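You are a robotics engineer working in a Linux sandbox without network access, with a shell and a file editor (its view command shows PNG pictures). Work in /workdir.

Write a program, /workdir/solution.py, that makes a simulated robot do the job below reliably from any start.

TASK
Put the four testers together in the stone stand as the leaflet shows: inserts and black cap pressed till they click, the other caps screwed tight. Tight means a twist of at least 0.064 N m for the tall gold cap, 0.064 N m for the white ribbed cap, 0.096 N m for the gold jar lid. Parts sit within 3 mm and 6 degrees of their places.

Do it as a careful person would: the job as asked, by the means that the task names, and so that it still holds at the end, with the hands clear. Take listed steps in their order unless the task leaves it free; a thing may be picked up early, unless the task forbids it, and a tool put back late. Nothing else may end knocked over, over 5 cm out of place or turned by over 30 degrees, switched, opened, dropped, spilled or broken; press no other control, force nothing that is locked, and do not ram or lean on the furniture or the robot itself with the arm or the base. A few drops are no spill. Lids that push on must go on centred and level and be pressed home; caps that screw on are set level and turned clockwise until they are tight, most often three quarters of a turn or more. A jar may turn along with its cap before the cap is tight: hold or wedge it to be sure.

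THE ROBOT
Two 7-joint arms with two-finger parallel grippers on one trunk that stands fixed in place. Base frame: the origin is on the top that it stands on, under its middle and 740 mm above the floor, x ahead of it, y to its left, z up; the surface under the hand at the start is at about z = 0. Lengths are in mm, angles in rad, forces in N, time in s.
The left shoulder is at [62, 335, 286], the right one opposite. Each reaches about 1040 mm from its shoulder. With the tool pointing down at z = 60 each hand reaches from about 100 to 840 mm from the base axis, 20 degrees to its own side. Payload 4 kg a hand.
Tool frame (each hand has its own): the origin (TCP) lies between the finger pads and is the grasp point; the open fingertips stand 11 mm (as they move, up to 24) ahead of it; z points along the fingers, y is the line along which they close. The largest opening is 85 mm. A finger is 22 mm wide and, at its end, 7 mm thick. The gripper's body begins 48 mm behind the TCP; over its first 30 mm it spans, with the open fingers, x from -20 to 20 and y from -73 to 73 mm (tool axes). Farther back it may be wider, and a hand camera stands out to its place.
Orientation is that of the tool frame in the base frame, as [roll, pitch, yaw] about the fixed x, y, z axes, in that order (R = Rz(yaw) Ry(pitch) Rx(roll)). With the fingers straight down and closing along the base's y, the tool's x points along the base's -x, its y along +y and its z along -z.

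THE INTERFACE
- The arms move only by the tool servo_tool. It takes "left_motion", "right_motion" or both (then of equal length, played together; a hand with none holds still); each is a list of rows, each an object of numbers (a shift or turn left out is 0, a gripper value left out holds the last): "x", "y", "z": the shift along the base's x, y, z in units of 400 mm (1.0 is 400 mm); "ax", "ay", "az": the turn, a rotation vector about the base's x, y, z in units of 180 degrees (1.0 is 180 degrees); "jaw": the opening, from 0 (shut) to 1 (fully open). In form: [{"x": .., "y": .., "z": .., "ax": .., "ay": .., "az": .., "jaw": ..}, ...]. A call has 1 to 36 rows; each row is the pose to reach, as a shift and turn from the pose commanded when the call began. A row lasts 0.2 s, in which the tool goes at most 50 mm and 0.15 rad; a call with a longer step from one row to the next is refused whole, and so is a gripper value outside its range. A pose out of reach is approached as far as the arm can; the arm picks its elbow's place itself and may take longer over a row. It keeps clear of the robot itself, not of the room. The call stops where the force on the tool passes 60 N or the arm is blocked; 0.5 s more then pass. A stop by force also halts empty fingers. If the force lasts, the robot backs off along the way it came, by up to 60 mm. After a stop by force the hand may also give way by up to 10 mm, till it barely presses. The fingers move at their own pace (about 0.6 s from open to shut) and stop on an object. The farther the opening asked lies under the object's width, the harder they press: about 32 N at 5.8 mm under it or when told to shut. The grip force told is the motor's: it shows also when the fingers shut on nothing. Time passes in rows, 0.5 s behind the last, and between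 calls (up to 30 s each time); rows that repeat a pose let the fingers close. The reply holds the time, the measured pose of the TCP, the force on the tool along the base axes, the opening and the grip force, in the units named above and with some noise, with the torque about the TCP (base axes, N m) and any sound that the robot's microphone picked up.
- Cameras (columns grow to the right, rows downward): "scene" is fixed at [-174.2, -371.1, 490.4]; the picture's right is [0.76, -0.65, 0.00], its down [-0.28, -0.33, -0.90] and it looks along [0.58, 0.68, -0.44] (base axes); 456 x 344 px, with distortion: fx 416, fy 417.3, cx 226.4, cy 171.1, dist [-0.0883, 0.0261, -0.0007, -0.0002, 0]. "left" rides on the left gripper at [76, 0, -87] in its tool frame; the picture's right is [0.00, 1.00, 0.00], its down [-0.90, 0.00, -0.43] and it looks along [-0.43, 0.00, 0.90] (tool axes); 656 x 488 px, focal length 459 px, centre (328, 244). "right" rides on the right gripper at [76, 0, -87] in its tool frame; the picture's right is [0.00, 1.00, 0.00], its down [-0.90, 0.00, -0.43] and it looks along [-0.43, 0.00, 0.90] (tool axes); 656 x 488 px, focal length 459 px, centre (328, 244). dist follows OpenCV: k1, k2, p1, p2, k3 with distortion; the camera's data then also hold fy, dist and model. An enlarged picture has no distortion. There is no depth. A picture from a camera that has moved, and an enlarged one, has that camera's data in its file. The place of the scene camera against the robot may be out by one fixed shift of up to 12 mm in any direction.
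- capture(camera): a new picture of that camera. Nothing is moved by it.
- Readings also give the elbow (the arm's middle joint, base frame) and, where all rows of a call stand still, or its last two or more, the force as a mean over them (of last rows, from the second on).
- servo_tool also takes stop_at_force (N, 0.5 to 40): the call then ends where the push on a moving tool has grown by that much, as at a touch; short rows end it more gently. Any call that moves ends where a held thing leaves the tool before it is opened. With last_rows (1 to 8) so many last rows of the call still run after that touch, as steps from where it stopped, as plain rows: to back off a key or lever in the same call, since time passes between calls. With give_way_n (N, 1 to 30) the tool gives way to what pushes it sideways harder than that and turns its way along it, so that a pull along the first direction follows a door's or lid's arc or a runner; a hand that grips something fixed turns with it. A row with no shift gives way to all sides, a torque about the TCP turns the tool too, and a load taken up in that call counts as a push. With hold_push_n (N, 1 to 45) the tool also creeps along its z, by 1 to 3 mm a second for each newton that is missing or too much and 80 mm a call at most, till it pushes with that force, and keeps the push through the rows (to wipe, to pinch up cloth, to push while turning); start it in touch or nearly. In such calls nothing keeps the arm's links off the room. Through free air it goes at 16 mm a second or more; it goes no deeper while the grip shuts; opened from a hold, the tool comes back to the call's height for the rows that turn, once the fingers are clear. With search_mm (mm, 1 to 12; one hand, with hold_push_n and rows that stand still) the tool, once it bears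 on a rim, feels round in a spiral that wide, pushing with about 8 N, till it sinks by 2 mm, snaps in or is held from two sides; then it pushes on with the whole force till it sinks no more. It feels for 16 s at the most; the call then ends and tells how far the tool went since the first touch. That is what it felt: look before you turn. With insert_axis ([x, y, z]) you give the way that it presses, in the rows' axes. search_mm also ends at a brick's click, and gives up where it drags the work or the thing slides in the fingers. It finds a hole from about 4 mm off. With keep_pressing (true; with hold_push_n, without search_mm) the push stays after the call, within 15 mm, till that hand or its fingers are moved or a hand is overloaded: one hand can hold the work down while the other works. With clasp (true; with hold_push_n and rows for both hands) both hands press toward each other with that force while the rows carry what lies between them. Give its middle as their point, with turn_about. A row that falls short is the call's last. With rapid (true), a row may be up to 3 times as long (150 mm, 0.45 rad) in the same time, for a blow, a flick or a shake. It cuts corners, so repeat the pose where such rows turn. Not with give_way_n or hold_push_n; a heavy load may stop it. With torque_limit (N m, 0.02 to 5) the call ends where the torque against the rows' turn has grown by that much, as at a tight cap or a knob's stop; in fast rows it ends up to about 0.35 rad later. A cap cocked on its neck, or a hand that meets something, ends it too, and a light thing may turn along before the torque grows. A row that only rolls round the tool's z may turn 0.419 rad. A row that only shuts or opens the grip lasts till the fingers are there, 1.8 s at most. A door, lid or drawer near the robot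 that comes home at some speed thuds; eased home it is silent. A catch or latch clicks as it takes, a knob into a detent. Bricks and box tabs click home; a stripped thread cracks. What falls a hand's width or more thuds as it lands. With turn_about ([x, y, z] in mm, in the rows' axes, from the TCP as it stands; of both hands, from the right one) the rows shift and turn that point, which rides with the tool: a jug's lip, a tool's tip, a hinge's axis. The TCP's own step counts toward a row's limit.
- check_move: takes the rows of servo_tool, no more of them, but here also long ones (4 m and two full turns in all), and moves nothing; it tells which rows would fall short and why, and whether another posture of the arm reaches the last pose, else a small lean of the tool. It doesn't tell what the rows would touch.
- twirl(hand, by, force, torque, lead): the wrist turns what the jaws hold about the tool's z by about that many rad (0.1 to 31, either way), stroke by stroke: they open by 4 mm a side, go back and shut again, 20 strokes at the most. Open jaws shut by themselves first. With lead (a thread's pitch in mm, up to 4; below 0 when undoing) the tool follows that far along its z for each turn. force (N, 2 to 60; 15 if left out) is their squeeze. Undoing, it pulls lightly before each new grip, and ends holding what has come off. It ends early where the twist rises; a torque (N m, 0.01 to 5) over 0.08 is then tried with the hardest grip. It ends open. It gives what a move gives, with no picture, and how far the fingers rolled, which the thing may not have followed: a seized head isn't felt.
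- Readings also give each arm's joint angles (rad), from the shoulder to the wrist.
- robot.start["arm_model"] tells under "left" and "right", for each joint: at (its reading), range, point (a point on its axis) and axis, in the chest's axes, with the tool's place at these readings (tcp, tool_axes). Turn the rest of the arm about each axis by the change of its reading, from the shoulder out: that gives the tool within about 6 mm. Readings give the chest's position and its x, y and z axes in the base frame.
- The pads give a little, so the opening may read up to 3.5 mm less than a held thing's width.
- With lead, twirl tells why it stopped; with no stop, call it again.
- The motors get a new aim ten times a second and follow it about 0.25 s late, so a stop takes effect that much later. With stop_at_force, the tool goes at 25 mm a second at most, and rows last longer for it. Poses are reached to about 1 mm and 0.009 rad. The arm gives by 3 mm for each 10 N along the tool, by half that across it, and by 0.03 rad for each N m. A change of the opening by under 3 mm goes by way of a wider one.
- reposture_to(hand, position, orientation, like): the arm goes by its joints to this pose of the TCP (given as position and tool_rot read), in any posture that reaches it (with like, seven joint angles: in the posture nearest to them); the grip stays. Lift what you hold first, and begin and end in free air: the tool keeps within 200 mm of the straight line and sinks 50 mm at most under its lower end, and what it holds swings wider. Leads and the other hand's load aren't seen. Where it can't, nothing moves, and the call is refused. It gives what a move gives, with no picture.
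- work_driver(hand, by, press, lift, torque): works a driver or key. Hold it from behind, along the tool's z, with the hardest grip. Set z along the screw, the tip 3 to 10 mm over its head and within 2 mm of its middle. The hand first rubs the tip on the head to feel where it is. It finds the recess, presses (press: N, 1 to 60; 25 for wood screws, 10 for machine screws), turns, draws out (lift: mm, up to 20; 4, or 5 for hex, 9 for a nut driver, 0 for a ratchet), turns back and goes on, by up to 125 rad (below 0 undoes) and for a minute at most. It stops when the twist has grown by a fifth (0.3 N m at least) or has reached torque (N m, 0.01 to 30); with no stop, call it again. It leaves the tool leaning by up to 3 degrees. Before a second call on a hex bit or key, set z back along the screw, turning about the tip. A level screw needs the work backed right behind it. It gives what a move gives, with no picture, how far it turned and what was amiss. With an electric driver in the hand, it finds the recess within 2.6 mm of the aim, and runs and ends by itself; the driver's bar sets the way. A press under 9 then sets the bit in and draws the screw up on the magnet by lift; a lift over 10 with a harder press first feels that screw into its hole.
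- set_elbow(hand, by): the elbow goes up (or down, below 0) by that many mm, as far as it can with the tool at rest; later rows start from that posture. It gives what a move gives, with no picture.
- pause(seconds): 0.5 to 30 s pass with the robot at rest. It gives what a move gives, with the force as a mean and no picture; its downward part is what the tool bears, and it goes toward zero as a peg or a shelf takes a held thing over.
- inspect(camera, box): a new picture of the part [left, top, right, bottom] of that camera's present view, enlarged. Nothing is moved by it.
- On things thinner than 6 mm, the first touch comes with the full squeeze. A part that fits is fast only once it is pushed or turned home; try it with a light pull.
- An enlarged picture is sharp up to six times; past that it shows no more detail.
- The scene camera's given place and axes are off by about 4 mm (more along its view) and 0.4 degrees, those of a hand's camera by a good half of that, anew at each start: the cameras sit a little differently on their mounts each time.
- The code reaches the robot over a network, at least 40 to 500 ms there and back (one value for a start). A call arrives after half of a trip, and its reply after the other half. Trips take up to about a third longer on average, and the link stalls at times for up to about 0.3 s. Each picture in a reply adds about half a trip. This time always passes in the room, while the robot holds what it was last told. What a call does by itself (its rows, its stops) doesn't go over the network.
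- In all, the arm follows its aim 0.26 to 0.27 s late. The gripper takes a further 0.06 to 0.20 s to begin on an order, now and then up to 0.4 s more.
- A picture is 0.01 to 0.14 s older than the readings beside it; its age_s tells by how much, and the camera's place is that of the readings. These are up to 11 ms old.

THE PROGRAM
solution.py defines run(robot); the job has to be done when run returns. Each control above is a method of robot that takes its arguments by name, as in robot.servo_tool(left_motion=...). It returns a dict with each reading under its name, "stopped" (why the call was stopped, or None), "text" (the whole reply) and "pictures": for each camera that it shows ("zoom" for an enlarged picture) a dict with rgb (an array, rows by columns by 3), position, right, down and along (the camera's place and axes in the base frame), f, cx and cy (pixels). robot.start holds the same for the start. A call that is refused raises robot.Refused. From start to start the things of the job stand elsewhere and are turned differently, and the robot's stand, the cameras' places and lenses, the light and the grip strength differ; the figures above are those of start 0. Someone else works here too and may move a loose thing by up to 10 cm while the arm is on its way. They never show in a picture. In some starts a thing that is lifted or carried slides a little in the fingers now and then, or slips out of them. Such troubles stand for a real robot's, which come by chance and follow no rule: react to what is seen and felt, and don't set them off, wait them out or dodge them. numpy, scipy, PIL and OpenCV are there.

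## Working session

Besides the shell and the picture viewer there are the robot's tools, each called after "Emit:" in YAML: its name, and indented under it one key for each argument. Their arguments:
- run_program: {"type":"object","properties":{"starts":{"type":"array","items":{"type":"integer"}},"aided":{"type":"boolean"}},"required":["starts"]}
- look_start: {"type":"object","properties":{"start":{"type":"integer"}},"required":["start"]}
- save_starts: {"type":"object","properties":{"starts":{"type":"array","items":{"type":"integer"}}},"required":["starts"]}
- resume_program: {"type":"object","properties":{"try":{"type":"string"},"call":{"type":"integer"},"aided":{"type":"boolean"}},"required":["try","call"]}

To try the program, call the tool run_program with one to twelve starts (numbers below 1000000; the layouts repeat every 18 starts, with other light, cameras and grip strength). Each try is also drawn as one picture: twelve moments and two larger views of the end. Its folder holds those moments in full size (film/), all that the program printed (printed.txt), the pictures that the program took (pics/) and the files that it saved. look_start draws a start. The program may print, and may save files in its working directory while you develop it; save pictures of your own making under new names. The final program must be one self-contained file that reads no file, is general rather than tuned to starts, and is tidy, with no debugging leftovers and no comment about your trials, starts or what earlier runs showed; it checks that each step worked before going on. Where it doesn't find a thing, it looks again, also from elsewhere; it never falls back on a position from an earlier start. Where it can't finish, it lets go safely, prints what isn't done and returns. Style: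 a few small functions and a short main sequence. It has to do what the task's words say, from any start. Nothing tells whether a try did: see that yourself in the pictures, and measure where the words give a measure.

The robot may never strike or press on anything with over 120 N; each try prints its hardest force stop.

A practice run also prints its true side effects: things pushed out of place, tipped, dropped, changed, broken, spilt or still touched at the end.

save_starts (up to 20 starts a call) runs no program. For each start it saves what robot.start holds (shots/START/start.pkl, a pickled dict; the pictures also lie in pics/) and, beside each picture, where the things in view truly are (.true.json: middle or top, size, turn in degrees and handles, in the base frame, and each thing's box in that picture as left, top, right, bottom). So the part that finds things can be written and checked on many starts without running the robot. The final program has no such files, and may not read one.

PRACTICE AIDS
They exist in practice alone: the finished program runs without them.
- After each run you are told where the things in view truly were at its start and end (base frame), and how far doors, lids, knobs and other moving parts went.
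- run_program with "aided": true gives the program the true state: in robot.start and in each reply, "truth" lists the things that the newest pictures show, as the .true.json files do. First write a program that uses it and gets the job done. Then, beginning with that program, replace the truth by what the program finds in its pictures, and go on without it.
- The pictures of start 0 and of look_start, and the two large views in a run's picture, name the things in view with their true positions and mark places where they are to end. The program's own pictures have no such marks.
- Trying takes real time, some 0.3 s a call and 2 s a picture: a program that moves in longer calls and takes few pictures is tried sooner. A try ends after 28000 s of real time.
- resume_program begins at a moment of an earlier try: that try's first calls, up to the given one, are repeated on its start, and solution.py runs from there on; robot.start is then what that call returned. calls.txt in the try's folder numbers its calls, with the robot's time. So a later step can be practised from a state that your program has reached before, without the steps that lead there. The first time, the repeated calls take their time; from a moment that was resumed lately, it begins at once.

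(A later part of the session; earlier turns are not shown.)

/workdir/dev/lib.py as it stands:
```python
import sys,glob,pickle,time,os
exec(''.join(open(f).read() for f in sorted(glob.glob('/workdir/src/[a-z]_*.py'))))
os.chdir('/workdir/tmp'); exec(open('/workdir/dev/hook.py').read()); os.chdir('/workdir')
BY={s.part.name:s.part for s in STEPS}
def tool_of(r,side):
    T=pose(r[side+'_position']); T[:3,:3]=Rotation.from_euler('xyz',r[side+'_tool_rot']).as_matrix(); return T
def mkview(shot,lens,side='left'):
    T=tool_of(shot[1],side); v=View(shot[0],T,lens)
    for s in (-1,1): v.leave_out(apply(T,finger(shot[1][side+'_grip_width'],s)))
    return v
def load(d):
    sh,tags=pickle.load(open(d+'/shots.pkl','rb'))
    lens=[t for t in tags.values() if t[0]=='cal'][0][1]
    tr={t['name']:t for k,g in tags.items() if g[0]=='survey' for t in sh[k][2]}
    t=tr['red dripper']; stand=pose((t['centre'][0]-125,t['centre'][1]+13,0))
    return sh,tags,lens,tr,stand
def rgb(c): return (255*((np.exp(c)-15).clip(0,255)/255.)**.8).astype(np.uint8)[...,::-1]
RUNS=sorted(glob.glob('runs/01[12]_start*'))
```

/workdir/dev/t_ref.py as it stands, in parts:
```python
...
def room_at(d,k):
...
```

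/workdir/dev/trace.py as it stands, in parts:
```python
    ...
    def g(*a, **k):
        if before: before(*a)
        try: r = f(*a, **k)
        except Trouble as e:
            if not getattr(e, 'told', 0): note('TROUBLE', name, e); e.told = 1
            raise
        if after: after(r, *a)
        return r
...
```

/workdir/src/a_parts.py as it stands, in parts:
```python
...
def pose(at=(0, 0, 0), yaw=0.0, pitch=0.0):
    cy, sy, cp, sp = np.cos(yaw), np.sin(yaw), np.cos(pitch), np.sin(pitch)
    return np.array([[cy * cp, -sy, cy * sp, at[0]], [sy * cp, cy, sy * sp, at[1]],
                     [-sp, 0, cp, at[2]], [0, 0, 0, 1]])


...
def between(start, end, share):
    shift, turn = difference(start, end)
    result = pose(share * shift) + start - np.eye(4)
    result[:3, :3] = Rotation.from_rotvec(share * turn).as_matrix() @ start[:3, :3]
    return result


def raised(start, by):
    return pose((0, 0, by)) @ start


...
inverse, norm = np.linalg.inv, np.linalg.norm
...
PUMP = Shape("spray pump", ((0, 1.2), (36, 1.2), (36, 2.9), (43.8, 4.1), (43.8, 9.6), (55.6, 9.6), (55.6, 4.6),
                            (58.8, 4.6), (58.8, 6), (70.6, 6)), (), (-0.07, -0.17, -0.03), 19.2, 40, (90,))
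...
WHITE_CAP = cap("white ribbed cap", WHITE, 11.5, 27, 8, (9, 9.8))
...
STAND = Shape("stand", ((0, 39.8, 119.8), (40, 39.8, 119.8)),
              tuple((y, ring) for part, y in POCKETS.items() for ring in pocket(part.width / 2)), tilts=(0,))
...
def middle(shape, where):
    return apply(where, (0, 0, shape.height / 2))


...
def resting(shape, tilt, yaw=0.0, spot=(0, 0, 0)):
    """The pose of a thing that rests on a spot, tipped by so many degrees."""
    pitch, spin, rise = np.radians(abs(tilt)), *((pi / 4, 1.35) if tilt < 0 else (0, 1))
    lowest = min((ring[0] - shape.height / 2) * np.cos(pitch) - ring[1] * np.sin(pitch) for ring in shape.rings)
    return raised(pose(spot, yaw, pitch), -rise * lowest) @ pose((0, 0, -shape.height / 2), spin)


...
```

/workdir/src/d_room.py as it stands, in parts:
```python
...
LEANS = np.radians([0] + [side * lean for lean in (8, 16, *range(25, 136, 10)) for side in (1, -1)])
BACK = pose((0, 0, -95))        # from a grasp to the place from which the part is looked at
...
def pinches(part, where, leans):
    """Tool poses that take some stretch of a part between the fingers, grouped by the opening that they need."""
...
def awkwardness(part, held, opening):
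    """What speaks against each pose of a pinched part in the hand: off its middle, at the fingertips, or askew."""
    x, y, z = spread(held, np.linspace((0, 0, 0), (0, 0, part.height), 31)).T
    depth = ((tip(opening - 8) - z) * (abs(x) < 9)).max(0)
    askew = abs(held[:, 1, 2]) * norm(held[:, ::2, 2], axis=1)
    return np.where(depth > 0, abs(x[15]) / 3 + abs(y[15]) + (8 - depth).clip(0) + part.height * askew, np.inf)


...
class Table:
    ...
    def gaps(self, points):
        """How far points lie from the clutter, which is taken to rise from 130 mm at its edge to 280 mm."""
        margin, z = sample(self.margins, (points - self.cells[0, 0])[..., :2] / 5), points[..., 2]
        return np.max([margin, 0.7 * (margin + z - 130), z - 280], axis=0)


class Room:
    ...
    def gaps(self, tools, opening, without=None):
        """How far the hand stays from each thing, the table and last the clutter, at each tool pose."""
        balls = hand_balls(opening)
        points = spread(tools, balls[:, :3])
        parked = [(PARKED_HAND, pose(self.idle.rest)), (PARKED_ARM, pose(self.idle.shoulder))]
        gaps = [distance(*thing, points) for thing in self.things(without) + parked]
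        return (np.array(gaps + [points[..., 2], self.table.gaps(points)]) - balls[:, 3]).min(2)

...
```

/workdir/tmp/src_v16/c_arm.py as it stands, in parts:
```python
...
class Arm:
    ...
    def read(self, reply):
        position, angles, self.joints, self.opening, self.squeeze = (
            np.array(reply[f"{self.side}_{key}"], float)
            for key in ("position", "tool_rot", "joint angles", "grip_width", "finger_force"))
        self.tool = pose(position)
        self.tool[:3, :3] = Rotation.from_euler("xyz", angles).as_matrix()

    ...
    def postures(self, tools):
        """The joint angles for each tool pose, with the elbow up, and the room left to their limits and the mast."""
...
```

```bash
cd /workdir; cat src/c_arm.py src/e_find.py
```

```text
# ---------------------------------------------------------------- the arm

UPPER_ARM, FOREARM, HAND, WIDE = 420.8, 314.3, 309.5, 85
HALF_TURN = np.diag([-1.0, -1, 1])


def tip(opening):
    """How far the fingertips stand ahead of the TCP."""
    return np.sqrt(57.5 ** 2 - (opening / 2 - 5.5) ** 2) - 33


def finger(opening, side):
    """Points on one finger and its links, in the tool frame."""
    y, z = opening / 2, tip(opening)
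    corners = np.array([(y + 8, -48), (y, z - 37), (y, z), (y + 7, z), (y + 14, z - 9), (y + 15, z - 27),
                        (y + 34, z - 47), (72, -72)])
    border = np.vstack([np.linspace(a, b, int(norm(b - a) / 7) + 1, False) for a, b in zip(corners, corners[1:])])
    return np.array([(x, side * y, z) for x, line in ((-11, border), (0, corners), (11, border)) for y, z in line])


def hand_balls(opening):
    """The hand as balls: x, y, z and radius, in the tool frame."""
    body = [(0, 0, -68, 22), (0, 0, -100, 45), (0, 0, -150, 46), (0, 0, -200, 48), (0, 0, -255, 50), (0, 0, -HAND, 58),
            (-40, 0, -100, 26), (50, 0, -105, 26), (84, 0, -102, 28), (0, 55, -85, 20), (0, -55, -85, 20)]
    points = np.vstack([finger(opening, -1), finger(opening, 1)])
    return np.vstack([np.c_[points, np.zeros(len(points))], body])


class Arm:
    """One arm with its gripper and camera."""

    def __init__(self, robot, side):
        self.robot, self.side, self.lens = robot, side, LENS
        self.sign = 1 if side == "left" else -1
        self.shoulder, self.rest = np.array([(60, 330 * self.sign, 286), (240, 440 * self.sign, 470)])
        self.senses = np.array([-self.sign, 1, 1, 1, self.sign, 1, self.sign])
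        self.read(robot.start)
        self.aim, self.sight_error = self.tool, 7.0
        self.clicked, self.screwed = False, 0.0         # in the present step

    def read(self, reply):
        position, angles, self.joints, self.opening, self.squeeze = (
            np.array(reply[f"{self.side}_{key}"], float)
            for key in ("position", "tool_rot", "joint angles", "grip_width", "finger_force"))
        self.tool = pose(position)
        self.tool[:3, :3] = Rotation.from_euler("xyz", angles).as_matrix()

    def command(self, control, **arguments):
        """Use one of the robot's controls, and tell why it stopped early, if it did."""
        try:
            reply = getattr(self.robot, control)(**arguments)
        except self.robot.Refused as refusal:
            raise Trouble(f"{control} was refused: {refusal}") from refusal
        self.read(reply)
        self.clicked |= "snap" in str(reply.get("heard"))
        return reply["stopped"]

    def postures(self, tools):
        """The joint angles for each tool pose, with the elbow up, and the room left to their limits and the mast."""
        wrist = tools[:, :3, 3] - HAND * tools[:, :3, 2] - self.shoulder
        x, y, z = wrist.T
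        swing = np.arctan2(y, x)
        elbow = np.arccos(np.clip((norm(wrist, axis=1) ** 2 - UPPER_ARM ** 2 - FOREARM ** 2)
                                  / (2 * UPPER_ARM * FOREARM), -1, 1))
        lift = np.arctan2(np.hypot(x, y), z) - np.arctan2(FOREARM * np.sin(elbow), UPPER_ARM + FOREARM * np.cos(elbow))
        rest = Rotation.from_euler("ZY", np.c_[swing, lift + elbow]).inv().as_matrix() @ tools[:, :3, :3] @ HALF_TURN
        twist, bend = np.arctan2(rest[:, 1, 2], rest[:, 0, 2]), np.arccos(rest[:, 2, 2].clip(-1, 1))
        roll = np.arctan2(rest[:, 2, 1], -rest[:, 2, 0])
        room = np.min([2 - abs(self.sign * swing - 0.4), elbow - 0.3, 3 * (2.5 - elbow), 2.9 - abs(twist),
                       bend - 0.2, 1.98 - bend, 2.9 - abs(roll)], axis=0)
        return np.c_[swing, lift, 0 * lift, elbow, twist, bend, roll] * self.senses, room

    def tool_at(self, joints):
        swing, lift, _, elbow, twist, bend, roll = joints * self.senses
        return (pose(self.shoulder, swing, lift) @ pose((0, 0, UPPER_ARM), 0, elbow)
                @ pose((0, 0, FOREARM), twist, bend) @ pose((0, 0, HAND), roll + pi))

    def lifted(self, tool, height):
        """A tool pose raised to a height, or as near to that as the joints allow."""
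        tools = np.array([raised(tool, by) for by in np.linspace(0, max(0, height - tool[2, 3]), 20)])
        room = self.postures(tools)[1]
        return tools[np.cumprod(room[1:] > min(0, room[0] - 0.02)).sum()]

    def follow(self, tools, opening=None, **guards):
        """Pass through the tool poses, one to a row; tell whether a guard ended the move."""
        rows = []
        for tool in tools:
            shift, turn = difference(self.aim, tool)
            rows.append(dict(zip(("x", "y", "z", "ax", "ay", "az"), np.r_[shift / 400, turn / pi].tolist())))
            if opening is not None:
                rows[-1]["jaw"] = float(np.clip(opening / WIDE, 0, 1))
        stopped = self.command("servo_tool", **{f"{self.side}_motion": rows}, **guards)
        arrived = not stopped and "hold_push_n" not in guards and norm(self.tool - tools[-1]) < 15
        self.aim = tools[-1] if arrived else self.tool
        if stopped and not guards:
            raise Trouble(f"the hand was stopped: {stopped}")
        return bool(stopped)

    def move(self, target, step=35.0, opening=None, **guards):
        """Go in a straight line, by so many mm to a row."""
        shift, turn = difference(self.aim, target)
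        count = min(36, int(max(norm(shift) / step, norm(turn) / 0.13)) + 1)
        return self.follow([between(self.aim, target, (i + 1) / count) for i in range(count)], opening, **guards)

    def lower(self, depth, force, step=2.0):
        """Go straight down, but no farther than till something pushes back with the force."""
        start = self.aim
        touched = self.move(raised(start, -depth), step, stop_at_force=force)
        if touched:
            self.aim = raised(start, self.tool[2, 3] - start[2, 3])
        return touched

    def route(self, start, end, count):
        """Some poses between two others, evenly spaced by the joints and raised where the hand would sink."""
        tools = map(self.tool_at, np.linspace(*self.postures(np.array([start, end]))[0], count + 2)[1:-1])
        heights = np.linspace(start[2, 3], end[2, 3], count + 2)[1:-1]
        return [raised(tool, max(0, height - tool[2, 3])) for tool, height in zip(tools, heights)]

    def swing_to(self, target):
        """Go to a pose by the joints, a wide swing in several pieces, and a piece that's refused in halves."""
        sweeps = abs(self.postures(target[None])[0][0] - self.joints)
        way, refusals = self.route(self.aim, target, int(sweeps[:6].max() / 0.8)) + [target], 0
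        while way:
            try:
                stopped = self.command("reposture_to", hand=self.side, position=way[0][:3, 3].tolist(),
                                       orientation=Rotation.from_matrix(way[0][:3, :3]).as_euler("xyz").tolist(),
                                       like=self.postures(way[0][None])[0][0].tolist())
            except Trouble:
                way, refusals = self.route(self.aim, way[0], 1) + way, refusals + 1
                if refusals > 3:
                    raise
                continue
            self.aim = self.tool if stopped else way.pop(0)
            if stopped:
                raise Trouble(f"the arm didn't get to its place ({stopped})")

    def park(self):
        """Take the hand up beside its own shoulder, unless it's there."""
        tools = np.array([pose(self.rest, yaw, pi) for yaw in np.arange(0, 2 * pi, 0.3)])
        if norm(self.aim[:3, 3] - self.rest) > 20:
            self.move(self.lifted(self.aim, 330))
            joints, room = self.postures(tools)
            self.swing_to(tools[(abs(joints - self.joints).max(1) + 9 * (room < 0.05)).argmin()])

    def grip(self, opening):
        self.follow([self.aim], opening)

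    def sees(self, point, radius):
        x, y, z = apply(inverse(self.tool @ self.lens), point)
        return z > 0 and ((np.abs([x, y]) + radius) * FOCAL / z < CENTRE).all()

    def look(self, point=None, radius=None):
        """A view from the hand's camera, enlarged round a point if one is given, with the fingers left out."""
        if point is None:
            picture = self.robot.capture(camera=self.side)["pictures"][self.side]
        else:
            local = apply(inverse(self.tool @ self.lens), point)
            half = CENTRE * np.clip(radius * FOCAL / local[2] / CENTRE[1], 1 / 6, 1)
            centre = np.clip(local[:2] / local[2] * FOCAL + CENTRE, half, 2 * CENTRE - half)
            box = np.r_[centre - half, centre + half].round().astype(int).tolist()
            picture = self.robot.inspect(camera=self.side, box=box)["pictures"]["zoom"]
        view = View(picture, self.tool, self.lens)
        for side in (-1, 1):
            view.leave_out(apply(self.tool, finger(self.opening, side)))
        return view


# ---------------------------------------------------------------- finding things

NEAR_STAND = (-130, 10, 150), (-200, -10, 180)      # the grids of spots to look at from above
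FAR_FROM_STAND = (-170, 20, 210), (-400, -230, -60, 110, 280)


class Layers:
    """The edges of several views from above, laid onto level layers over the table in cells of 2 mm."""

    def __init__(self, views):
        eyes = np.array([view.eye for view in views])
        self.views, self.made, self.fields = views, {}, []
        self.corner = (eyes[:, :2] - 0.7 * eyes[:, 2:]).min(0)
        self.size = (((eyes[:, :2] + 0.7 * eyes[:, 2:]).max(0) - self.corner) / 2).astype(int)
        for view in views:
            edges = cv2.GaussianBlur(view.edges, (0, 0), view.focal / view.eye[2]) @ (1, -1j)
            edges *= np.exp(2j * np.arctan2(view.camera[1, 0], view.camera[0, 0]))
            self.fields.append(np.dstack([edges.real, edges.imag, view.free]).astype(np.float32))

    def layer(self, x, y, z):
        """The mean edges on a layer, shifted by some cells."""
        if z not in self.made:
            total = 0
            for view, field in zip(self.views, self.fields):
                rays = view.camera[:3, :3].T @ np.c_[2 * np.eye(3, 2), np.r_[self.corner, 2 * z] - view.eye]
                warp = np.vstack([view.focal * rays[:2] + np.outer(view.centre, rays[2]), rays[2]])
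                total += cv2.warpPerspective(field, warp, self.size, flags=cv2.INTER_LINEAR | cv2.WARP_INVERSE_MAP)
            mean = total.T[:2] / total.T[2].clip(min(len(self.views), 2))
            self.made[z] = np.ascontiguousarray(np.pad(mean, ((0, 0), (70, 70), (70, 70))))
        return self.made[z][:, 70 + x:, 70 + y:][:, :self.size[0], :self.size[1]]

    def likely(self, shape, tilt, floor, count):
        """The poses, resting at a tilt on a floor, in which a thing's outline from above fits best."""
        best, best_yaw = np.zeros((2, *self.size), np.float32)
        for yaw in headings(shape, tilt):
            where, score = resting(shape, tilt, yaw, (0, 0, floor)), np.zeros_like(best)
            points, along = outline(shape, where, (0, 0, 3000), {})
            skip = len(points) // 70 + 1
            points, along = apply(where, points[::skip]), along[::skip] @ where[:2, :3].T @ (1, 1j)
            for cell, pattern in zip((points / 2).round().astype(int), -along ** 2 / len(along)):
                for edges, weight in zip(self.layer(*cell), (pattern.real, pattern.imag)):
                    cv2.scaleAdd(edges, weight, score, score)
            best_yaw[score > best], best = yaw, np.maximum(best, score)
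        for _ in range(count):
            x, y = np.unravel_index(best.argmax(), best.shape)
            yield resting(shape, tilt, best_yaw[x, y], (*self.corner + (2 * x, 2 * y), floor))
            cv2.circle(best, (int(y), int(x)), 6, -1, -1)


def off_colour(room, views, shape, where):
    """By how many of its usual spreads the colour at a place differs from that of a thing."""
    if not shape.tint:
        return 0.0
    tints = [np.median(view.tints(0.7 * apply(where, outline(shape, where, view.eye, {})[0])
                                  + 0.3 * middle(shape, where)), 0) for view in views]
    return norm((np.median(tints, 0) - room.table.tint - shape.tint) / (0.45, 0.25, 0.12))


def vacant(room, shape, where):
    """Whether a place is taken neither by another thing nor by the clutter."""
    centre = middle(shape, where)[None]
    core = np.vstack([centre, centre + (hull(shape, where) - centre) * (0.6, 0.6, 0)])
    return (room.table.gaps(centre) > -span(shape) - 8
            and all(distance(*thing, core).min() > 1 for thing in room.things(shape)))


def floors_at(room, shape, point):
    """The heights at which a thing can rest under a point."""
    for base in (STAND, RACK):
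        if base in room.places and distance(base, room.places[base], point * (1, 1, 0)) < 3 and shape is not base:
            return [base.height] + [IN_RACK] * (base is RACK and shape in PLUGS)
    return [0]


def sightings(room, layers, shape, tilts, floors):
    """The poses that a thing may have on the table, the stand or the rack, each with its score and the best first."""
    found = []
    for tilt, floor in product(tilts, floors):
        for where in layers.likely(shape, tilt, floor, 25):
            centre = middle(shape, where)
            views = [view for view in layers.views if view.shows(centre[None])]
            borne = floor in floors_at(room, shape, centre)
            if views and borne and vacant(room, shape, where) and off_colour(room, views, shape, where) < 2.5:
                where = refine(views, shape, where, reaches=(3, 2, 1.5, 1))
                found.append((match(views, shape, where) - 0.12 * off_colour(room, views, shape, where), shape, where))
    return sorted(found, key=lambda sighting: -sighting[0])


def overhead(room, point, height):
    """A view of a spot on the table from above."""
    room.face((*point[:2], 0), pose((0, 0, -height), pi / 2) @ inverse(room.arm.lens))
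    view = room.arm.look()
    for shape, where in ROBOT:
        view.leave_out(hull(shape, where))
    return view


def survey(room, centre, xs, ys):
    """Views from above of the spots on a grid round a centre, as far as they are in reach."""
    views = []
    for row, x in enumerate(xs):
        for y in ys[::(-1) ** row]:
            with suppress(Trouble):
                views.append(overhead(room, centre[:3, 3] + (x, y, 0), 430))
    if not views:
        raise Trouble("the hand can't look over the table")
    return views


def calibrate(room):
    """Find how the camera sits on the hand, and the stand's exact place, from views of the pockets from four sides."""
    arm, stand, sights = room.arm, room.places[STAND], []
    centre = apply(stand, (0, 4, 40))
    outward = np.arctan2(*(centre - arm.shoulder)[1::-1])
    for yaw, height in ((-2.3, 150), (-0.75, 70), (0.8, 150), (2.35, 70)):
        room.face(centre, pose((0, 0, -height)), [outward + yaw])
        for part, y in POCKETS.items():
            point = apply(stand, (0, y, 39))
            if arm.sees(point, part.width / 2 + 4):
                mouth = pocket(part.width / 2)
                sights.append((arm.look(point, part.width / 2 + 12), Shape("pocket", mouth[:1], ((0, mouth[1]),)), y))

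    def errors(x):
        rows, moved = [x[:3] / 15, x[3:6] / 1.5, x[6:] / 1000], stand @ pose((*x[6:8], 0), x[8] / 100)
        for (view, _, y), pixel in zip(sights, pixels):
            view.camera, point = view.tool @ LENS @ nudge(x[:6]), apply(moved, (0, y, 39))
            rows.append((view.project(point) - pixel) / view.scale(point))
        return np.concatenate(rows)

    for reach in (9, 2):
        pixels = []
        for view, mouth, y in sights:
            where = sweep([view], mouth, [stand @ pose((0, y, 0))], patch(reach, 0.5), 0.5)
            pixels.append(view.project(apply(refine([view], mouth, where, (5, 5, 5, 0.01, 0.01, 5)), (0, 0, 39))))
        fit = least_squares(errors, np.zeros(9), loss="soft_l1", f_scale=0.2)
        misfit = np.median(abs(errors(fit.x)[9:]))
        lens, stand = LENS @ nudge(fit.x[:6]), stand @ pose((*fit.x[6:8], 0), fit.x[8] / 100)
    if misfit > 0.5:
        raise Trouble("the views of the stand don't agree")
    room.places[STAND], arm.lens, arm.sight_error = stand, lens, 0.0


def spot_stand(room, views):
    found = sightings(room, Layers(views), STAND, [0], [0])
    if not found or found[0][0] < 0.55:
        raise Trouble("the stand isn't in sight")
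    return found[0][2]


def find_stand(room):
    """Look for the stand from high up, then from closer by, and measure its place."""
    for point in product((300, 420), (330, 80, 540)):
        with suppress(Trouble):
            roughly = spot_stand(room, [overhead(room, point, 620)])
            room.places[STAND] = spot_stand(room, [overhead(room, roughly[:3, 3], 450)])
            return calibrate(room)
    raise Trouble("the stand wasn't found")


def find_parts(room):
    """Look over the table round the stand for the rack, the parts and the clutter."""
    views = survey(room, room.places[STAND], *NEAR_STAND)
    layers, around = Layers(views), patch(200, 10) + room.places[STAND][:3, 3]
    room.table.tint = np.median(np.vstack([view.tints(around)[view.shows(around)] for view in views]), 0)
    room.table.update(views, room.things())
    for shapes in ([RACK], STEP_OF):
        found = [sighting for shape in shapes
                 for sighting in sightings(room, layers, shape, shape.tilts[:1], [IN_RACK * (shape in PLUGS)])]
        for score, shape, where in sorted(found, key=lambda sighting: -sighting[0]):
            if score > 0.33 and shape not in room.places and vacant(room, shape, where):
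                room.places[shape] = where
        room.table.update(views, room.things())


def close_view(room, part, where):
    view = room.arm.look(middle(part, where), span(part) + 12)
    view.things = room.places
    return view


def there(views, part, where, expected=False):
    """Whether close views bear out enough of a part's outline; many of a plug's edges are faint."""
    return match(views, part, where) > (0.34 if expected or part in PLUGS else 0.42)


def look_at(room, part):
    """Check that a part is where it's thought to be; tell by how much that has to be corrected."""
    known = room.places[part]
    views, loose = [close_view(room, part, known)], not room.seated(part, known)
    seen = settle(views, part, known, 7 if loose else 1.5, 2)
    if not there(views, part, seen, loose):
        raise Trouble("it isn't where it should be")
    if loose and norm(middle(part, seen) - middle(part, known)) > room.arm.sight_error:
        room.places[part] = seen
    return room.places[part] @ inverse(known)


def views_round(room, part, where):
    """Close, slanting views of a part from both its ends."""
    views, slant = [], pose(pitch=-0.3) @ pose((0, 0, -110))
    for yaw in heading(where), heading(where) + pi:
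        with suppress(Trouble):
            room.face(middle(part, where), slant, yaw + np.linspace(-0.9, 0.9, 7), in_sight=True)
            views.append(close_view(room, part, where))
    return views


def examine(room, part, guess):
    """Look closely whether a part rests near a place in any way, and note the pose that fits best."""
    views, centre, fits = views_round(room, part, guess), middle(part, guess), []
    for tilt, floor in product(part.tilts, floors_at(room, part, centre)) if views else ():
        guesses = [resting(part, tilt, yaw, (*centre[:2], floor)) for yaw in headings(part, tilt)]
        fits.append(settle(views, part, sweep(views, part, guesses, patch(4 + span(part) / 3, 1.25), 1.25), 1.5, 2))
    favoured = 10 * (part in CAPS) * room.lost.get(part, pose())[:3, 2]     # a cap's two ends look much alike
    fits.sort(key=lambda fit: -np.dot(support(views, part, fit), (1, -0.35)) - favoured @ fit[:3, 2])
    if fits and there(views, part, fits[0]) and vacant(room, part, fits[0]):
        room.places[part] = fits[0]


def check_stand(room):
    """Find the stand anew if it has been moved, with all that sits in it."""
    known = room.places[STAND]
    if match([overhead(room, known[:3, 3], 430)], STAND, known) < 0.45:
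        moved = spot_stand(room, survey(room, known, (-80, 80), (-80, 80))) @ inverse(known)
        for part in [part for part in STEP_OF if part in room.places and room.seated(part, room.places[part])]:
            room.places[part] = moved @ room.places[part]
        room.places[STAND] = moved @ known


def suspects(room, part, views):
    """Poses apart from each other in which the views may show a part, with those on once bare table put forward."""
    room.table.update(views, room.things())
    floors, guesses = [0, STAND.height, RACK.height] + [IN_RACK] * (part in PLUGS), []
    found = [(score + 0.2 * (room.table.gaps(middle(part, where)[None])[0] > 3), where)
             for score, _, where in sightings(room, Layers(views), part, part.tilts, floors)]
    for score, where in sorted(found, key=lambda sighting: -sighting[0]):
        if score > 0.3 and all(norm((middle(part, where) - middle(part, other))[:2]) > 10 for other in guesses):
            guesses.append(where)
    return guesses


def search(room, part, views):
    """Look for a part where some views suggest it, and failing that, ever farther round the stand."""
    for count, area in ((3, None), (5, NEAR_STAND), (8, FAR_FROM_STAND)):
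        for guess in suspects(room, part, survey(room, room.places[STAND], *area) if area else views)[:count]:
            examine(room, part, guess)
            if part in room.places:
                return
    raise Trouble("it's nowhere to be seen")


def strayed(room, views, part):
    """Whether the views show that a loose part has left its place."""
    where = room.places[part]
    views = [view for view in views if view.shows(middle(part, where)[None])]
    return len(views) > 2 and not room.seated(part, where) and match(views, part, where) < 0.15


def find(room, part):
    """Look for a part on its tester if it was over that last, then round its last place, and for what it has moved."""
    check_stand(room)
    last, seat = room.lost.get(part, room.places[STAND]), room.seat(part)
    views = views_round(room, part, seat) if norm((middle(part, last) - middle(part, seat))[:2]) < 15 else []
    if views and there(views, part, settle(views, part, seat, 1.5, 0)):
        room.places[part] = seat
        return
    views = survey(room, last, (-80, 80), (-80, 80))
    strays = [other for other in STEP_OF if other in room.places and strayed(room, views, other)]
    for other in strays:
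        room.lose(other)
    search(room, part, views)
    for other in strays:
        with suppress(Trouble):
            search(room, other, views)
```

```bash
cd /workdir; cat dev/t_plan3.py dev/t_ref.py dev/sub.py dev/build.py; ls; ls runs 2>/dev/null | tail
```

```text
exec(open('/workdir/dev/lib.py').read()); exec(open('dev/layouts.py').read())
class R: start=pickle.load(open('shots/0/start.pkl','rb'))
sl=lambda t: round(np.degrees(np.arccos(-t[2,2].clip(-1,1))))
def chain(room,part):
    out=''
    for _ in range(5):
        try: m=room.plan(part)
        except Trouble: return out+'NONE'
        out+='R'*(m.arm is room.idle)
        if m.put is None:
            held=inverse(m.pick)@room.places[part]; c=apply(held,(0,0,part.height/2))
            out+=f'pinch[o{m.opening:.0f} s{sl(m.pick)} al{abs(held[1,2]):.2f} x{c[0]:.0f}]>'
            spot=next(room.free_spots(part,m.place)); w=m.place
            tilt=np.degrees(np.arccos(w[2,2].clip(-1,1))); tilt=min([t for t in part.tilts if t>=0],key=lambda t:abs(t-tilt))
            if part is INNER_LID and w[2,2]>0: tilt=0
            room.places[part]=resting(part,tilt,heading(w),spot); continue
        room.places[part]=m.place; out+=f'{sl(m.pick)}/{sl(m.put)}'
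        if room.seated(part,m.place): return out
        out+='>'
    return out+'LOOP'
if sys.argv[1]=='plain':
  for s in range(18):
    room=Room(R); room.places=layout(s); out=[]; t0=time.time()
    for st in STEPS:
        out.append(chain(room,st.part) if st.part in room.places else '?'); room.places[st.part]=room.seat(st.part)
    print(s,' '.join(out),round(time.time()-t0))
else:
  rng=np.random.default_rng(int(sys.argv[1])); res=[]
  for i in range(int(sys.argv[2])):
    s=rng.integers(18); room=Room(R); room.places=layout(s); part=STEPS[i%12].part
    for st in STEPS[:i%12]: room.places[st.part]=room.seat(st.part)
    while True:
        tilt=rng.choice(part.tilts[1:] or part.tilts); 
        if rng.random()<.6 and 90 in part.tilts: tilt=90
        w=resting(part,tilt,rng.uniform(0,7),room.places[STAND][:3,3]+(60,0,0)+rng.normal(0,1,3)*(90,110,0))
        pts=np.vstack([hull(part,w),apply(w,outline(part,w,(0,0,9000),{})[0])])
        if all(distance(*t,pts).min()>.3 for t in room.things(part)) and 60<w[0,3]<room.places[STAND][0,3]+230: break
    room.places[part]=w; near=min(distance(*t,pts).min() for t in room.things(part)); t0=time.time()
    c=(middle(part,w)-room.places[STAND][:3,3]).round()[:2]
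    print(s,part.name[:9],tilt,c,f'h{np.degrees(heading(w)):.0f} d{near:.0f}',chain(room,part),round(time.time()-t0),flush=True)
exec(open('/workdir/dev/lib.py').read())
class Rb:
    class Refused(Exception): pass
def room_at(d,k):
    sh,tags=pickle.load(open(d+'/shots.pkl','rb')); r=Rb(); r.start=sh[k][1]
    room=Room(r); t=tags[k]
    room.places={ {**BY,'stand':STAND,'rack':RACK}[n]:w for n,w in t[5].items()}
    room.arm.lens=t[3]
    views=[mkview(sh[j],g[2],g[3]) for j,g in tags.items() if g[0]=='over' and g[1]==430 and j<k]
    around=patch(200, 10) + room.places[STAND][:3, 3]
    room.table.tint = np.median(np.vstack([view.tints(around)[view.shows(around)] for view in views[:9]]), 0)
    first=[g for j,g in tags.items() if g[0]=='look'][0]
    room.table.update(views[:9], ROBOT+[({**BY,'stand':STAND,'rack':RACK}[n],w) for n,w in first[5].items()])
    if views[9:]: room.table.update(views[9:], room.things())
    room.idle.aim=pose(room.idle.rest)
    return room
def fake(room):
    arm=room.arm
    def command(control,**k):
        if control=='reposture_to':
            T=pose(k['position']); T[:3,:3]=Rotation.from_euler('xyz',k['orientation']).as_matrix()
            j,r=arm.postures(T[None]); print(' repost',T[:3,3],'slope',round(np.degrees(np.arccos(-T[2,2]))),j[0],'room',r[0].round(2)); arm.joints=j[0]; arm.tool=T
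    def move(target,*a,**k):
        j,r=arm.postures(target[None]); print(' move',target[:3,3],j[0],r[0].round(2)); arm.aim=arm.tool=target; arm.joints=j[0]
    arm.command=command; arm.move=move
if __name__=='__main__':
    room=room_at('runs/020_start63',202); mv=room.plan(PUMP); fake(room); print(room.arm.joints)
    room.arm.move(raised(mv.pick,60)); del room.places[PUMP]
    room.travel(raised(mv.put,25+52.5))
    room=room_at('runs/020_start60',305); mv=room.plan(PUMP); fake(room); print(room.arm.joints)
    room.travel(mv.pick@BACK)
def sub(f,a,b):
    f='/workdir/src/'+{'A':'a_parts','B':'b_vision','C':'c_arm','D':'d_room','E':'e_find','F':'f_work'}[f]+'.py'
    s=open(f).read(); assert s.count(a)==1,(f,a,s.count(a)); open(f,'w').write(s.replace(a,b))
import sys,glob
src=''.join(open(f).read() for f in sorted(glob.glob('/workdir/src/[a-z]_*.py')))
out=src
for a in sys.argv[1:]:
    if a.startswith('layout='):
        g={}; exec(src,g); exec(open('/workdir/dev/layouts.py').read(),g)
        P=g['layout'](int(a[7:])); names={id(v):k for k,v in g.items() if isinstance(v,g['Shape'])}
        out+='\nLAYOUT={'+','.join(f'{names[id(k)]}:np.array({v.round(5).tolist()})' for k,v in P.items())+'}\n'
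    else: out+='\n'+open(f'/workdir/dev/{a}.py').read()
open('/workdir/solution.py','w').write(out.rstrip()+'\n')
compile(out,'s','exec')
dev
pics
runs
shots
solution.py
src
start0
tmp
027_start73
027_start76
028_start74
028_start75
028_start79
028_start82
029_start77
029_start80
029_start83
029_start86
```

```bash
cd /workdir; cat dev/lib.py | head -40; cat > dev/t_diag.py <<'E'
exec(open('/workdir/dev/t_ref.py').read().split("if __name__")[0])
sl=lambda t: round(np.degrees(np.arccos(-t[2,2].clip(-1,1))))
for d,part in (('runs/029_start80',WHITE_CAP),('runs/029_start83',PUMP)):
    sh,tags=pickle.load(open(d+'/shots.pkl','rb'))
    k=max(k for k,t in tags.items() if part.name in t[5])
    room=room_at(d,k)
    print(d,k,max(tags),{p.name:middle(p,w).round().tolist() for p,w in room.places.items()})
    where=room.places[part]; print(where.round(2)); print(room.places[STAND].round(2))
    for arm in range(2):
      print(room.arm.side)
      for opening,tools in pinches(part,where,LEANS[:9]):
        aw=awkwardness(part,inverse(tools)@where,opening); ok=aw<np.inf
        t=tools[ok]
        p0=room.arm.postures(raised(t@BACK,60))[1]>0
        ps=[room.arm.postures(w)[1]>0 for w in (t,t@BACK,raised(t,60))]
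        gs=[room.gaps(w,opening,part)[:-1].min(0)>1 for w in (t,t@between(pose(),BACK,.3),t@BACK,raised(t,60))] if len(t) else []
        if len(t): print(opening,len(t),'post',p0.sum(),[p.sum() for p in ps],'gap',[g.sum() for g in gs],'allgap',np.all(gs,0).sum(),'allpost',np.all(ps,0).sum(),'both',(np.all(gs,0)&np.all(ps,0)).sum(), 'bestgap',room.gaps(t,opening,part)[:-1].min(0).max().round(1))
      room.arm,room.idle=room.idle,room.arm
E
export OMP_NUM_THREADS=1; python dev/t_diag.py
```

```text
import sys,glob,pickle,time,os
exec(''.join(open(f).read() for f in sorted(glob.glob('/workdir/src/[a-z]_*.py'))))
os.chdir('/workdir/tmp'); exec(open('/workdir/dev/hook.py').read()); os.chdir('/workdir')
BY={s.part.name:s.part for s in STEPS}
def tool_of(r,side):
    T=pose(r[side+'_position']); T[:3,:3]=Rotation.from_euler('xyz',r[side+'_tool_rot']).as_matrix(); return T
def mkview(shot,lens,side='left'):
    T=tool_of(shot[1],side); v=View(shot[0],T,lens)
    for s in (-1,1): v.leave_out(apply(T,finger(shot[1][side+'_grip_width'],s)))
    return v
def load(d):
    sh,tags=pickle.load(open(d+'/shots.pkl','rb'))
    lens=[t for t in tags.values() if t[0]=='cal'][0][1]
    tr={t['name']:t for k,g in tags.items() if g[0]=='survey' for t in sh[k][2]}
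    t=tr['red dripper']; stand=pose((t['centre'][0]-125,t['centre'][1]+13,0))
    return sh,tags,lens,tr,stand
def rgb(c): return (255*((np.exp(c)-15).clip(0,255)/255.)**.8).astype(np.uint8)[...,::-1]
RUNS=sorted(glob.glob('runs/01[12]_start*'))Traceback (most recent call last):
  File "/workdir/dev/t_diag.py", line 5, in <module>
    k=max(k for k,t in tags.items() if part.name in t[5])
  File "/workdir/dev/t_diag.py", line 5, in <genexpr>
    k=max(k for k,t in tags.items() if part.name in t[5])
                                                    ~^^^
IndexError: tuple index out of range
```

```bash
cd /workdir; sed -i 's/if part.name in t\[5\])/if len(t)>5 and part.name in t[5])/' dev/t_diag.py; export OMP_NUM_THREADS=1; python dev/t_diag.py; tail -12 runs/029_start80/printed.txt; tail -12 runs/029_start83/printed.txt
```

```text
runs/029_start80 588 818 {'stand': [274.0, 229.0, 20.0], 'rack': [401.0, 264.0, 25.0], 'black cap': [481.0, 311.0, 15.0], 'white ribbed cap': [202.0, 388.0, 13.0], 'tall gold cap': [469.0, 440.0, 15.0], 'cream jar': [272.0, 149.0, 42.0], 'oil bottle': [273.0, 205.0, 49.0], 'spray bottle': [274.0, 261.0, 57.0], 'roll-on bottle': [275.0, 317.0, 55.0], 'inner lid': [272.0, 149.0, 65.0], 'red dripper': [273.0, 205.0, 79.0], 'spray pump': [274.0, 261.0, 74.0], 'roller ball': [275.0, 317.0, 92.0], 'gold jar lid': [272.0, 149.0, 66.0]}
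[[  1.     0.    -0.   202.  ]
 [ -0.     1.    -0.   388.02]
 [  0.     0.     1.    -0.  ]
 [  0.     0.     0.     1.  ]]
[[  1.     0.02  -0.   273.8 ]
 [ -0.02   1.     0.   229.1 ]
 [  0.    -0.     1.    -0.  ]
 [  0.     0.     0.     1.  ]]
left
30.0 1944 post 1043 [np.int64(168), np.int64(435), np.int64(228)] gap [np.int64(1096), np.int64(1175), np.int64(1026), np.int64(1191)] allgap 769 allpost 168 both 116 bestgap 4.3
right
30.0 1944 post 552 [np.int64(726), np.int64(615), np.int64(681)] gap [np.int64(796), np.int64(806), np.int64(442), np.int64(702)] allgap 269 allpost 615 both 31 bestgap 4.3
runs/029_start83 312 804 {'stand': [276.0, 230.0, 20.0], 'rack': [400.0, 264.0, 25.0], 'gold jar lid': [396.0, 54.0, 11.0], 'white ribbed cap': [84.0, 134.0, 14.0], 'black cap': [450.0, 164.0, 16.0], 'roller ball': [401.0, 312.0, 54.0], 'tall gold cap': [487.0, 246.0, 15.0], 'spray pump': [176.0, 251.0, 10.0], 'cream jar': [276.0, 150.0, 42.0], 'oil bottle': [276.0, 206.0, 49.0], 'spray bottle': [276.0, 262.0, 57.0], 'roll-on bottle': [275.0, 318.0, 55.0], 'inner lid': [276.0, 150.0, 65.0], 'red dripper': [276.0, 206.0, 79.0]}
[[ -0.     0.28  -0.96 210.3 ]
 [ -0.    -0.96  -0.28 260.97]
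 [ -1.    -0.     0.     9.6 ]
 [  0.     0.     0.     1.  ]]
[[  1.    -0.01   0.   275.81]
 [  0.01   1.     0.   230.02]
 [ -0.    -0.     1.    -0.  ]
 [  0.     0.     0.     1.  ]]
left
10.0 162 post 83 [np.int64(18), np.int64(40), np.int64(24)] gap [np.int64(48), np.int64(74), np.int64(84), np.int64(89)] allgap 42 allpost 18 both 0 bestgap 1.8
15.0 140 post 70 [np.int64(17), np.int64(37), np.int64(19)] gap [np.int64(42), np.int64(76), np.int64(81), np.int64(81)] allgap 27 allpost 17 both 0 bestgap 2.0
20.0 340 post 168 [np.int64(25), np.int64(73), np.int64(36)] gap [np.int64(107), np.int64(187), np.int64(174), np.int64(192)] allgap 69 allpost 25 both 0 bestgap 2.2
25.0 264 post 137 [np.int64(23), np.int64(61), np.int64(29)] gap [np.int64(72), np.int64(139), np.int64(141), np.int64(164)] allgap 35 allpost 23 both 0 bestgap 2.4
30.0 734 post 286 [np.int64(49), np.int64(141), np.int64(65)] gap [np.int64(150), np.int64(238), np.int64(305), np.int64(285)] allgap 58 allpost 49 both 0 bestgap 2.5
35.0 650 post 275 [np.int64(33), np.int64(107), np.int64(46)] gap [np.int64(183), np.int64(261), np.int64(272), np.int64(308)] allgap 81 allpost 33 both 0 bestgap 2.7
40.0 572 post 231 [np.int64(39), np.int64(97), np.int64(46)] gap [np.int64(168), np.int64(242), np.int64(258), np.int64(302)] allgap 82 allpost 39 both 0 bestgap 2.9
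45.0 404 post 149 [np.int64(23), np.int64(63), np.int64(28)] gap [np.int64(140), np.int64(183), np.int64(153), np.int64(192)] allgap 70 allpost 23 both 3 bestgap 3.1
50.0 292 post 114 [np.int64(21), np.int64(51), np.int64(27)] gap [np.int64(104), np.int64(151), np.int64(130), np.int64(157)] allgap 60 allpost 21 both 1 bestgap 3.3
55.0 384 post 145 [np.int64(18), np.int64(59), np.int64(20)] gap [np.int64(141), np.int64(181), np.int64(131), np.int64(167)] allgap 59 allpost 18 both 2 bestgap 3.5
60.0 234 post 104 [np.int64(15), np.int64(36), np.int64(17)] gap [np.int64(60), np.int64(106), np.int64(111), np.int64(128)] allgap 41 allpost 15 both 0 bestgap 3.7
65.0 260 post 110 [np.int64(16), np.int64(51), np.int64(17)] gap [np.int64(77), np.int64(119), np.int64(113), np.int64(131)] allgap 52 allpost 16 both 2 bestgap 3.9
70.0 260 post 95 [np.int64(18), np.int64(48), np.int64(21)] gap [np.int64(63), np.int64(85), np.int64(102), np.int64(107)] allgap 43 allpost 18 both 7 bestgap 4.2
75.0 194 post 87 [np.int64(17), np.int64(42), np.int64(22)] gap [np.int64(46), np.int64(72), np.int64(99), np.int64(110)] allgap 35 allpost 17 both 5 bestgap 4.4
80.0 298 post 106 [np.int64(32), np.int64(62), np.int64(36)] gap [np.int64(25), np.int64(93), np.int64(138), np.int64(136)] allgap 20 allpost 32 both 5 bestgap 4.7
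85.0 184 post 62 [np.int64(10), np.int64(28), np.int64(11)] gap [np.int64(20), np.int64(43), np.int64(70), np.int64(90)] allgap 9 allpost 10 both 0 bestgap 6.1
right
10.0 162 post 100 [np.int64(146), np.int64(110), np.int64(146)] gap [np.int64(30), np.int64(56), np.int64(52), np.int64(74)] allgap 11 allpost 110 both 11 bestgap 1.8
15.0 140 post 104 [np.int64(128), np.int64(104), np.int64(128)] gap [np.int64(24), np.int64(54), np.int64(48), np.int64(60)] allgap 2 allpost 104 both 2 bestgap 2.0
20.0 340 post 260 [np.int64(300), np.int64(264), np.int64(300)] gap [np.int64(61), np.int64(123), np.int64(97), np.int64(118)] allgap 11 allpost 264 both 9 bestgap 2.2
25.0 264 post 188 [np.int64(228), np.int64(190), np.int64(226)] gap [np.int64(43), np.int64(88), np.int64(85), np.int64(101)] allgap 13 allpost 190 both 11 bestgap 2.3
30.0 734 post 466 [np.int64(580), np.int64(490), np.int64(576)] gap [np.int64(90), np.int64(164), np.int64(219), np.int64(217)] allgap 19 allpost 490 both 12 bestgap 2.5
35.0 650 post 456 [np.int64(540), np.int64(471), np.int64(538)] gap [np.int64(112), np.int64(154), np.int64(180), np.int64(180)] allgap 30 allpost 471 both 16 bestgap 2.7
40.0 572 post 375 [np.int64(442), np.int64(376), np.int64(443)] gap [np.int64(123), np.int64(173), np.int64(200), np.int64(207)] allgap 54 allpost 375 both 9 bestgap 2.9
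45.0 404 post 282 [np.int64(327), np.int64(287), np.int64(331)] gap [np.int64(97), np.int64(123), np.int64(126), np.int64(121)] allgap 51 allpost 281 both 21 bestgap 3.1
50.0 292 post 192 [np.int64(235), np.int64(195), np.int64(236)] gap [np.int64(80), np.int64(108), np.int64(120), np.int64(103)] allgap 47 allpost 193 both 26 bestgap 3.3
55.0 384 post 290 [np.int64(338), np.int64(298), np.int64(339)] gap [np.int64(101), np.int64(116), np.int64(114), np.int64(95)] allgap 47 allpost 294 both 34 bestgap 3.5
60.0 234 post 148 [np.int64(171), np.int64(154), np.int64(169)] gap [np.int64(46), np.int64(73), np.int64(97), np.int64(85)] allgap 33 allpost 151 both 20 bestgap 3.7
65.0 260 post 177 [np.int64(190), np.int64(182), np.int64(202)] gap [np.int64(62), np.int64(89), np.int64(102), np.int64(87)] allgap 39 allpost 168 both 17 bestgap 3.9
70.0 260 post 162 [np.int64(173), np.int64(168), np.int64(182)] gap [np.int64(56), np.int64(66), np.int64(93), np.int64(74)] allgap 37 allpost 156 both 17 bestgap 4.2
75.0 194 post 121 [np.int64(129), np.int64(122), np.int64(142)] gap [np.int64(42), np.int64(62), np.int64(89), np.int64(79)] allgap 30 allpost 107 both 13 bestgap 4.4
80.0 298 post 190 [np.int64(208), np.int64(202), np.int64(217)] gap [np.int64(22), np.int64(74), np.int64(126), np.int64(106)] allgap 19 allpost 188 both 13 bestgap 4.7
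85.0 184 post 119 [np.int64(125), np.int64(121), np.int64(129)] gap [np.int64(12), np.int64(31), np.int64(65), np.int64(59)] allgap 7 allpost 118 both 5 bestgap 5.6
fetch spray pump
put back spray pump 955.3
find spray pump 971.6
find gold jar lid 1162.5
find white ribbed cap 1282.6
find white ribbed cap 1353.4
find white ribbed cap 1413.9
find white ribbed cap 1475.7
find white ribbed cap 1549.7
FAILED white ribbed cap there is no room for the hand
find tall gold cap 1698.5
The four testers are together.
find spray pump 876.2
find spray pump 931.8
find spray pump 987.6
FAILED spray pump there is no room for the hand
find roller ball 1067.6
fetch roller ball
put back roller ball 1148.8
find roller ball 1169.8
find gold jar lid 1345.1
find gold jar lid 1447.3
find white ribbed cap 1628.8
The four testers are together.
```

```bash
cd /workdir; cat > dev/t_diag.py <<'E'
exec(open('/workdir/dev/t_ref.py').read().split("if __name__")[0])
sl=lambda t: round(np.degrees(np.arccos(-t[2,2].clip(-1,1))))
for d,part,spot,yaw in (('runs/029_start80',WHITE_CAP,(218,302,0),0),('runs/029_start83',PUMP,(220,267,0),pi/2)):
    sh,tags=pickle.load(open(d+'/shots.pkl','rb'))
    k=max(k for k,t in tags.items() if len(t)>5 and part.name in t[5])
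    room=room_at(d,k)
    room.places[part]=resting(part,90,yaw,spot)
    where=room.places[part]
    for arm in range(2):
      print(room.arm.side)
      for opening,tools in pinches(part,where,LEANS[:9]):
        aw=awkwardness(part,inverse(tools)@where,opening); ok=aw<np.inf
        t=tools[ok]
        if not len(t): continue
        p0=room.arm.postures(raised(t@BACK,60))[1]>0
        ps=[room.arm.postures(w)[1]>0 for w in (t,t@BACK,raised(t,60))]
        gs=[room.gaps(w,opening,part)[:-1].min(0)>1 for w in (t,t@between(pose(),BACK,.3),t@BACK,raised(t,60))] if len(t) else []
        print(opening,len(t),'post',p0.sum(),[int(p.sum()) for p in ps],'gap',[int(g.sum()) for g in gs],'allgap',np.all(gs,0).sum(),'allpost',np.all(ps,0).sum(),'both',(np.all(gs,0)&np.all(ps,0)).sum(), 'bestgap',room.gaps(t,opening,part)[:-1].min(0).max().round(1))
      room.arm,room.idle=room.idle,room.arm
E
export OMP_NUM_THREADS=1; python dev/t_diag.py
```

```text
left
30.0 162 post 44 [21, 35, 27] gap [6, 24, 48, 66] allgap 5 allpost 21 both 0 bestgap 2.5
35.0 226 post 103 [25, 50, 31] gap [1, 17, 98, 116] allgap 0 allpost 25 both 0 bestgap 1.9
40.0 600 post 312 [59, 152, 86] gap [0, 7, 296, 363] allgap 0 allpost 59 both 0 bestgap 0.4
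45.0 266 post 146 [28, 58, 37] gap [0, 3, 130, 141] allgap 0 allpost 28 both 0 bestgap 0.0
50.0 558 post 363 [43, 143, 60] gap [0, 0, 328, 357] allgap 0 allpost 43 both 0 bestgap 0.0
55.0 108 post 75 [10, 32, 17] gap [0, 0, 52, 48] allgap 0 allpost 10 both 0 bestgap 0.0
right
30.0 162 post 102 [150, 118, 150] gap [0, 18, 24, 57] allgap 0 allpost 118 both 0 bestgap 0.0
35.0 226 post 152 [185, 160, 181] gap [0, 12, 54, 78] allgap 0 allpost 158 both 0 bestgap 0.4
40.0 600 post 368 [455, 396, 439] gap [0, 4, 158, 229] allgap 0 allpost 396 both 0 bestgap 0.0
45.0 266 post 167 [214, 172, 206] gap [0, 0, 71, 93] allgap 0 allpost 168 both 0 bestgap 0.0
50.0 558 post 296 [359, 326, 347] gap [0, 0, 186, 206] allgap 0 allpost 326 both 0 bestgap 0.0
55.0 108 post 64 [78, 70, 76] gap [0, 0, 26, 22] allgap 0 allpost 70 both 0 bestgap 0.0
left
10.0 158 post 120 [17, 62, 42] gap [0, 0, 158, 158] allgap 0 allpost 17 both 0 bestgap 0.0
15.0 126 post 106 [14, 42, 20] gap [0, 0, 120, 114] allgap 0 allpost 14 both 0 bestgap 0.0
20.0 362 post 277 [31, 124, 56] gap [0, 8, 314, 316] allgap 0 allpost 31 both 0 bestgap 0.0
25.0 258 post 197 [24, 86, 43] gap [0, 10, 208, 223] allgap 0 allpost 24 both 0 bestgap 0.0
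30.0 718 post 626 [59, 247, 101] gap [0, 0, 616, 690] allgap 0 allpost 59 both 0 bestgap 0.0
35.0 656 post 497 [46, 206, 78] gap [0, 6, 547, 588] allgap 0 allpost 46 both 0 bestgap 0.0
40.0 564 post 390 [59, 184, 90] gap [0, 4, 396, 444] allgap 0 allpost 59 both 0 bestgap 0.0
45.0 388 post 248 [35, 114, 55] gap [0, 0, 252, 287] allgap 0 allpost 35 both 0 bestgap 0.0
50.0 304 post 171 [39, 94, 52] gap [0, 0, 187, 194] allgap 0 allpost 39 both 0 bestgap 0.0
55.0 388 post 208 [39, 120, 56] gap [0, 0, 228, 237] allgap 0 allpost 39 both 0 bestgap 0.0
60.0 232 post 127 [31, 60, 39] gap [0, 0, 138, 156] allgap 0 allpost 31 both 0 bestgap 0.0
65.0 268 post 130 [37, 74, 52] gap [0, 2, 149, 151] allgap 0 allpost 37 both 0 bestgap 0.0
70.0 268 post 105 [36, 70, 44] gap [0, 4, 137, 152] allgap 0 allpost 36 both 0 bestgap 0.0
75.0 204 post 96 [33, 54, 39] gap [0, 4, 129, 128] allgap 0 allpost 33 both 0 bestgap 0.0
80.0 300 post 118 [47, 78, 52] gap [4, 8, 156, 155] allgap 2 allpost 47 both 0 bestgap 4.7
85.0 178 post 76 [20, 48, 28] gap [0, 0, 108, 96] allgap 0 allpost 20 both 0 bestgap 0.0
right
10.0 158 post 112 [100, 109, 112] gap [0, 0, 102, 102] allgap 0 allpost 94 both 0 bestgap 0.0
15.0 126 post 79 [83, 76, 84] gap [0, 0, 70, 78] allgap 0 allpost 74 both 0 bestgap 0.0
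20.0 362 post 205 [231, 221, 239] gap [0, 8, 200, 240] allgap 0 allpost 212 both 0 bestgap 0.0
25.0 258 post 180 [201, 184, 203] gap [0, 10, 140, 185] allgap 0 allpost 179 both 0 bestgap 0.0
30.0 718 post 388 [426, 395, 431] gap [0, 0, 396, 442] allgap 0 allpost 382 both 0 bestgap 0.0
35.0 656 post 406 [443, 413, 449] gap [0, 2, 315, 381] allgap 0 allpost 399 both 0 bestgap 0.0
40.0 564 post 355 [406, 366, 406] gap [0, 4, 236, 310] allgap 0 allpost 363 both 0 bestgap 0.0
45.0 388 post 270 [318, 283, 312] gap [0, 0, 123, 173] allgap 0 allpost 283 both 0 bestgap 0.0
50.0 304 post 199 [242, 209, 234] gap [0, 0, 111, 141] allgap 0 allpost 209 both 0 bestgap 0.0
55.0 388 post 286 [340, 294, 342] gap [0, 0, 110, 157] allgap 0 allpost 292 both 0 bestgap 0.0
60.0 232 post 170 [190, 178, 188] gap [0, 0, 79, 117] allgap 0 allpost 178 both 0 bestgap 0.0
65.0 268 post 200 [244, 212, 240] gap [0, 2, 88, 120] allgap 0 allpost 212 both 0 bestgap 0.0
70.0 268 post 206 [250, 214, 250] gap [0, 4, 83, 112] allgap 0 allpost 214 both 0 bestgap 0.0
75.0 204 post 148 [190, 152, 184] gap [0, 4, 89, 104] allgap 0 allpost 152 both 0 bestgap 0.0
80.0 300 post 218 [266, 224, 264] gap [4, 4, 113, 124] allgap 0 allpost 224 both 0 bestgap 4.5
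85.0 178 post 146 [170, 146, 170] gap [0, 0, 62, 67] allgap 0 allpost 146 both 0 bestgap 0.0
```

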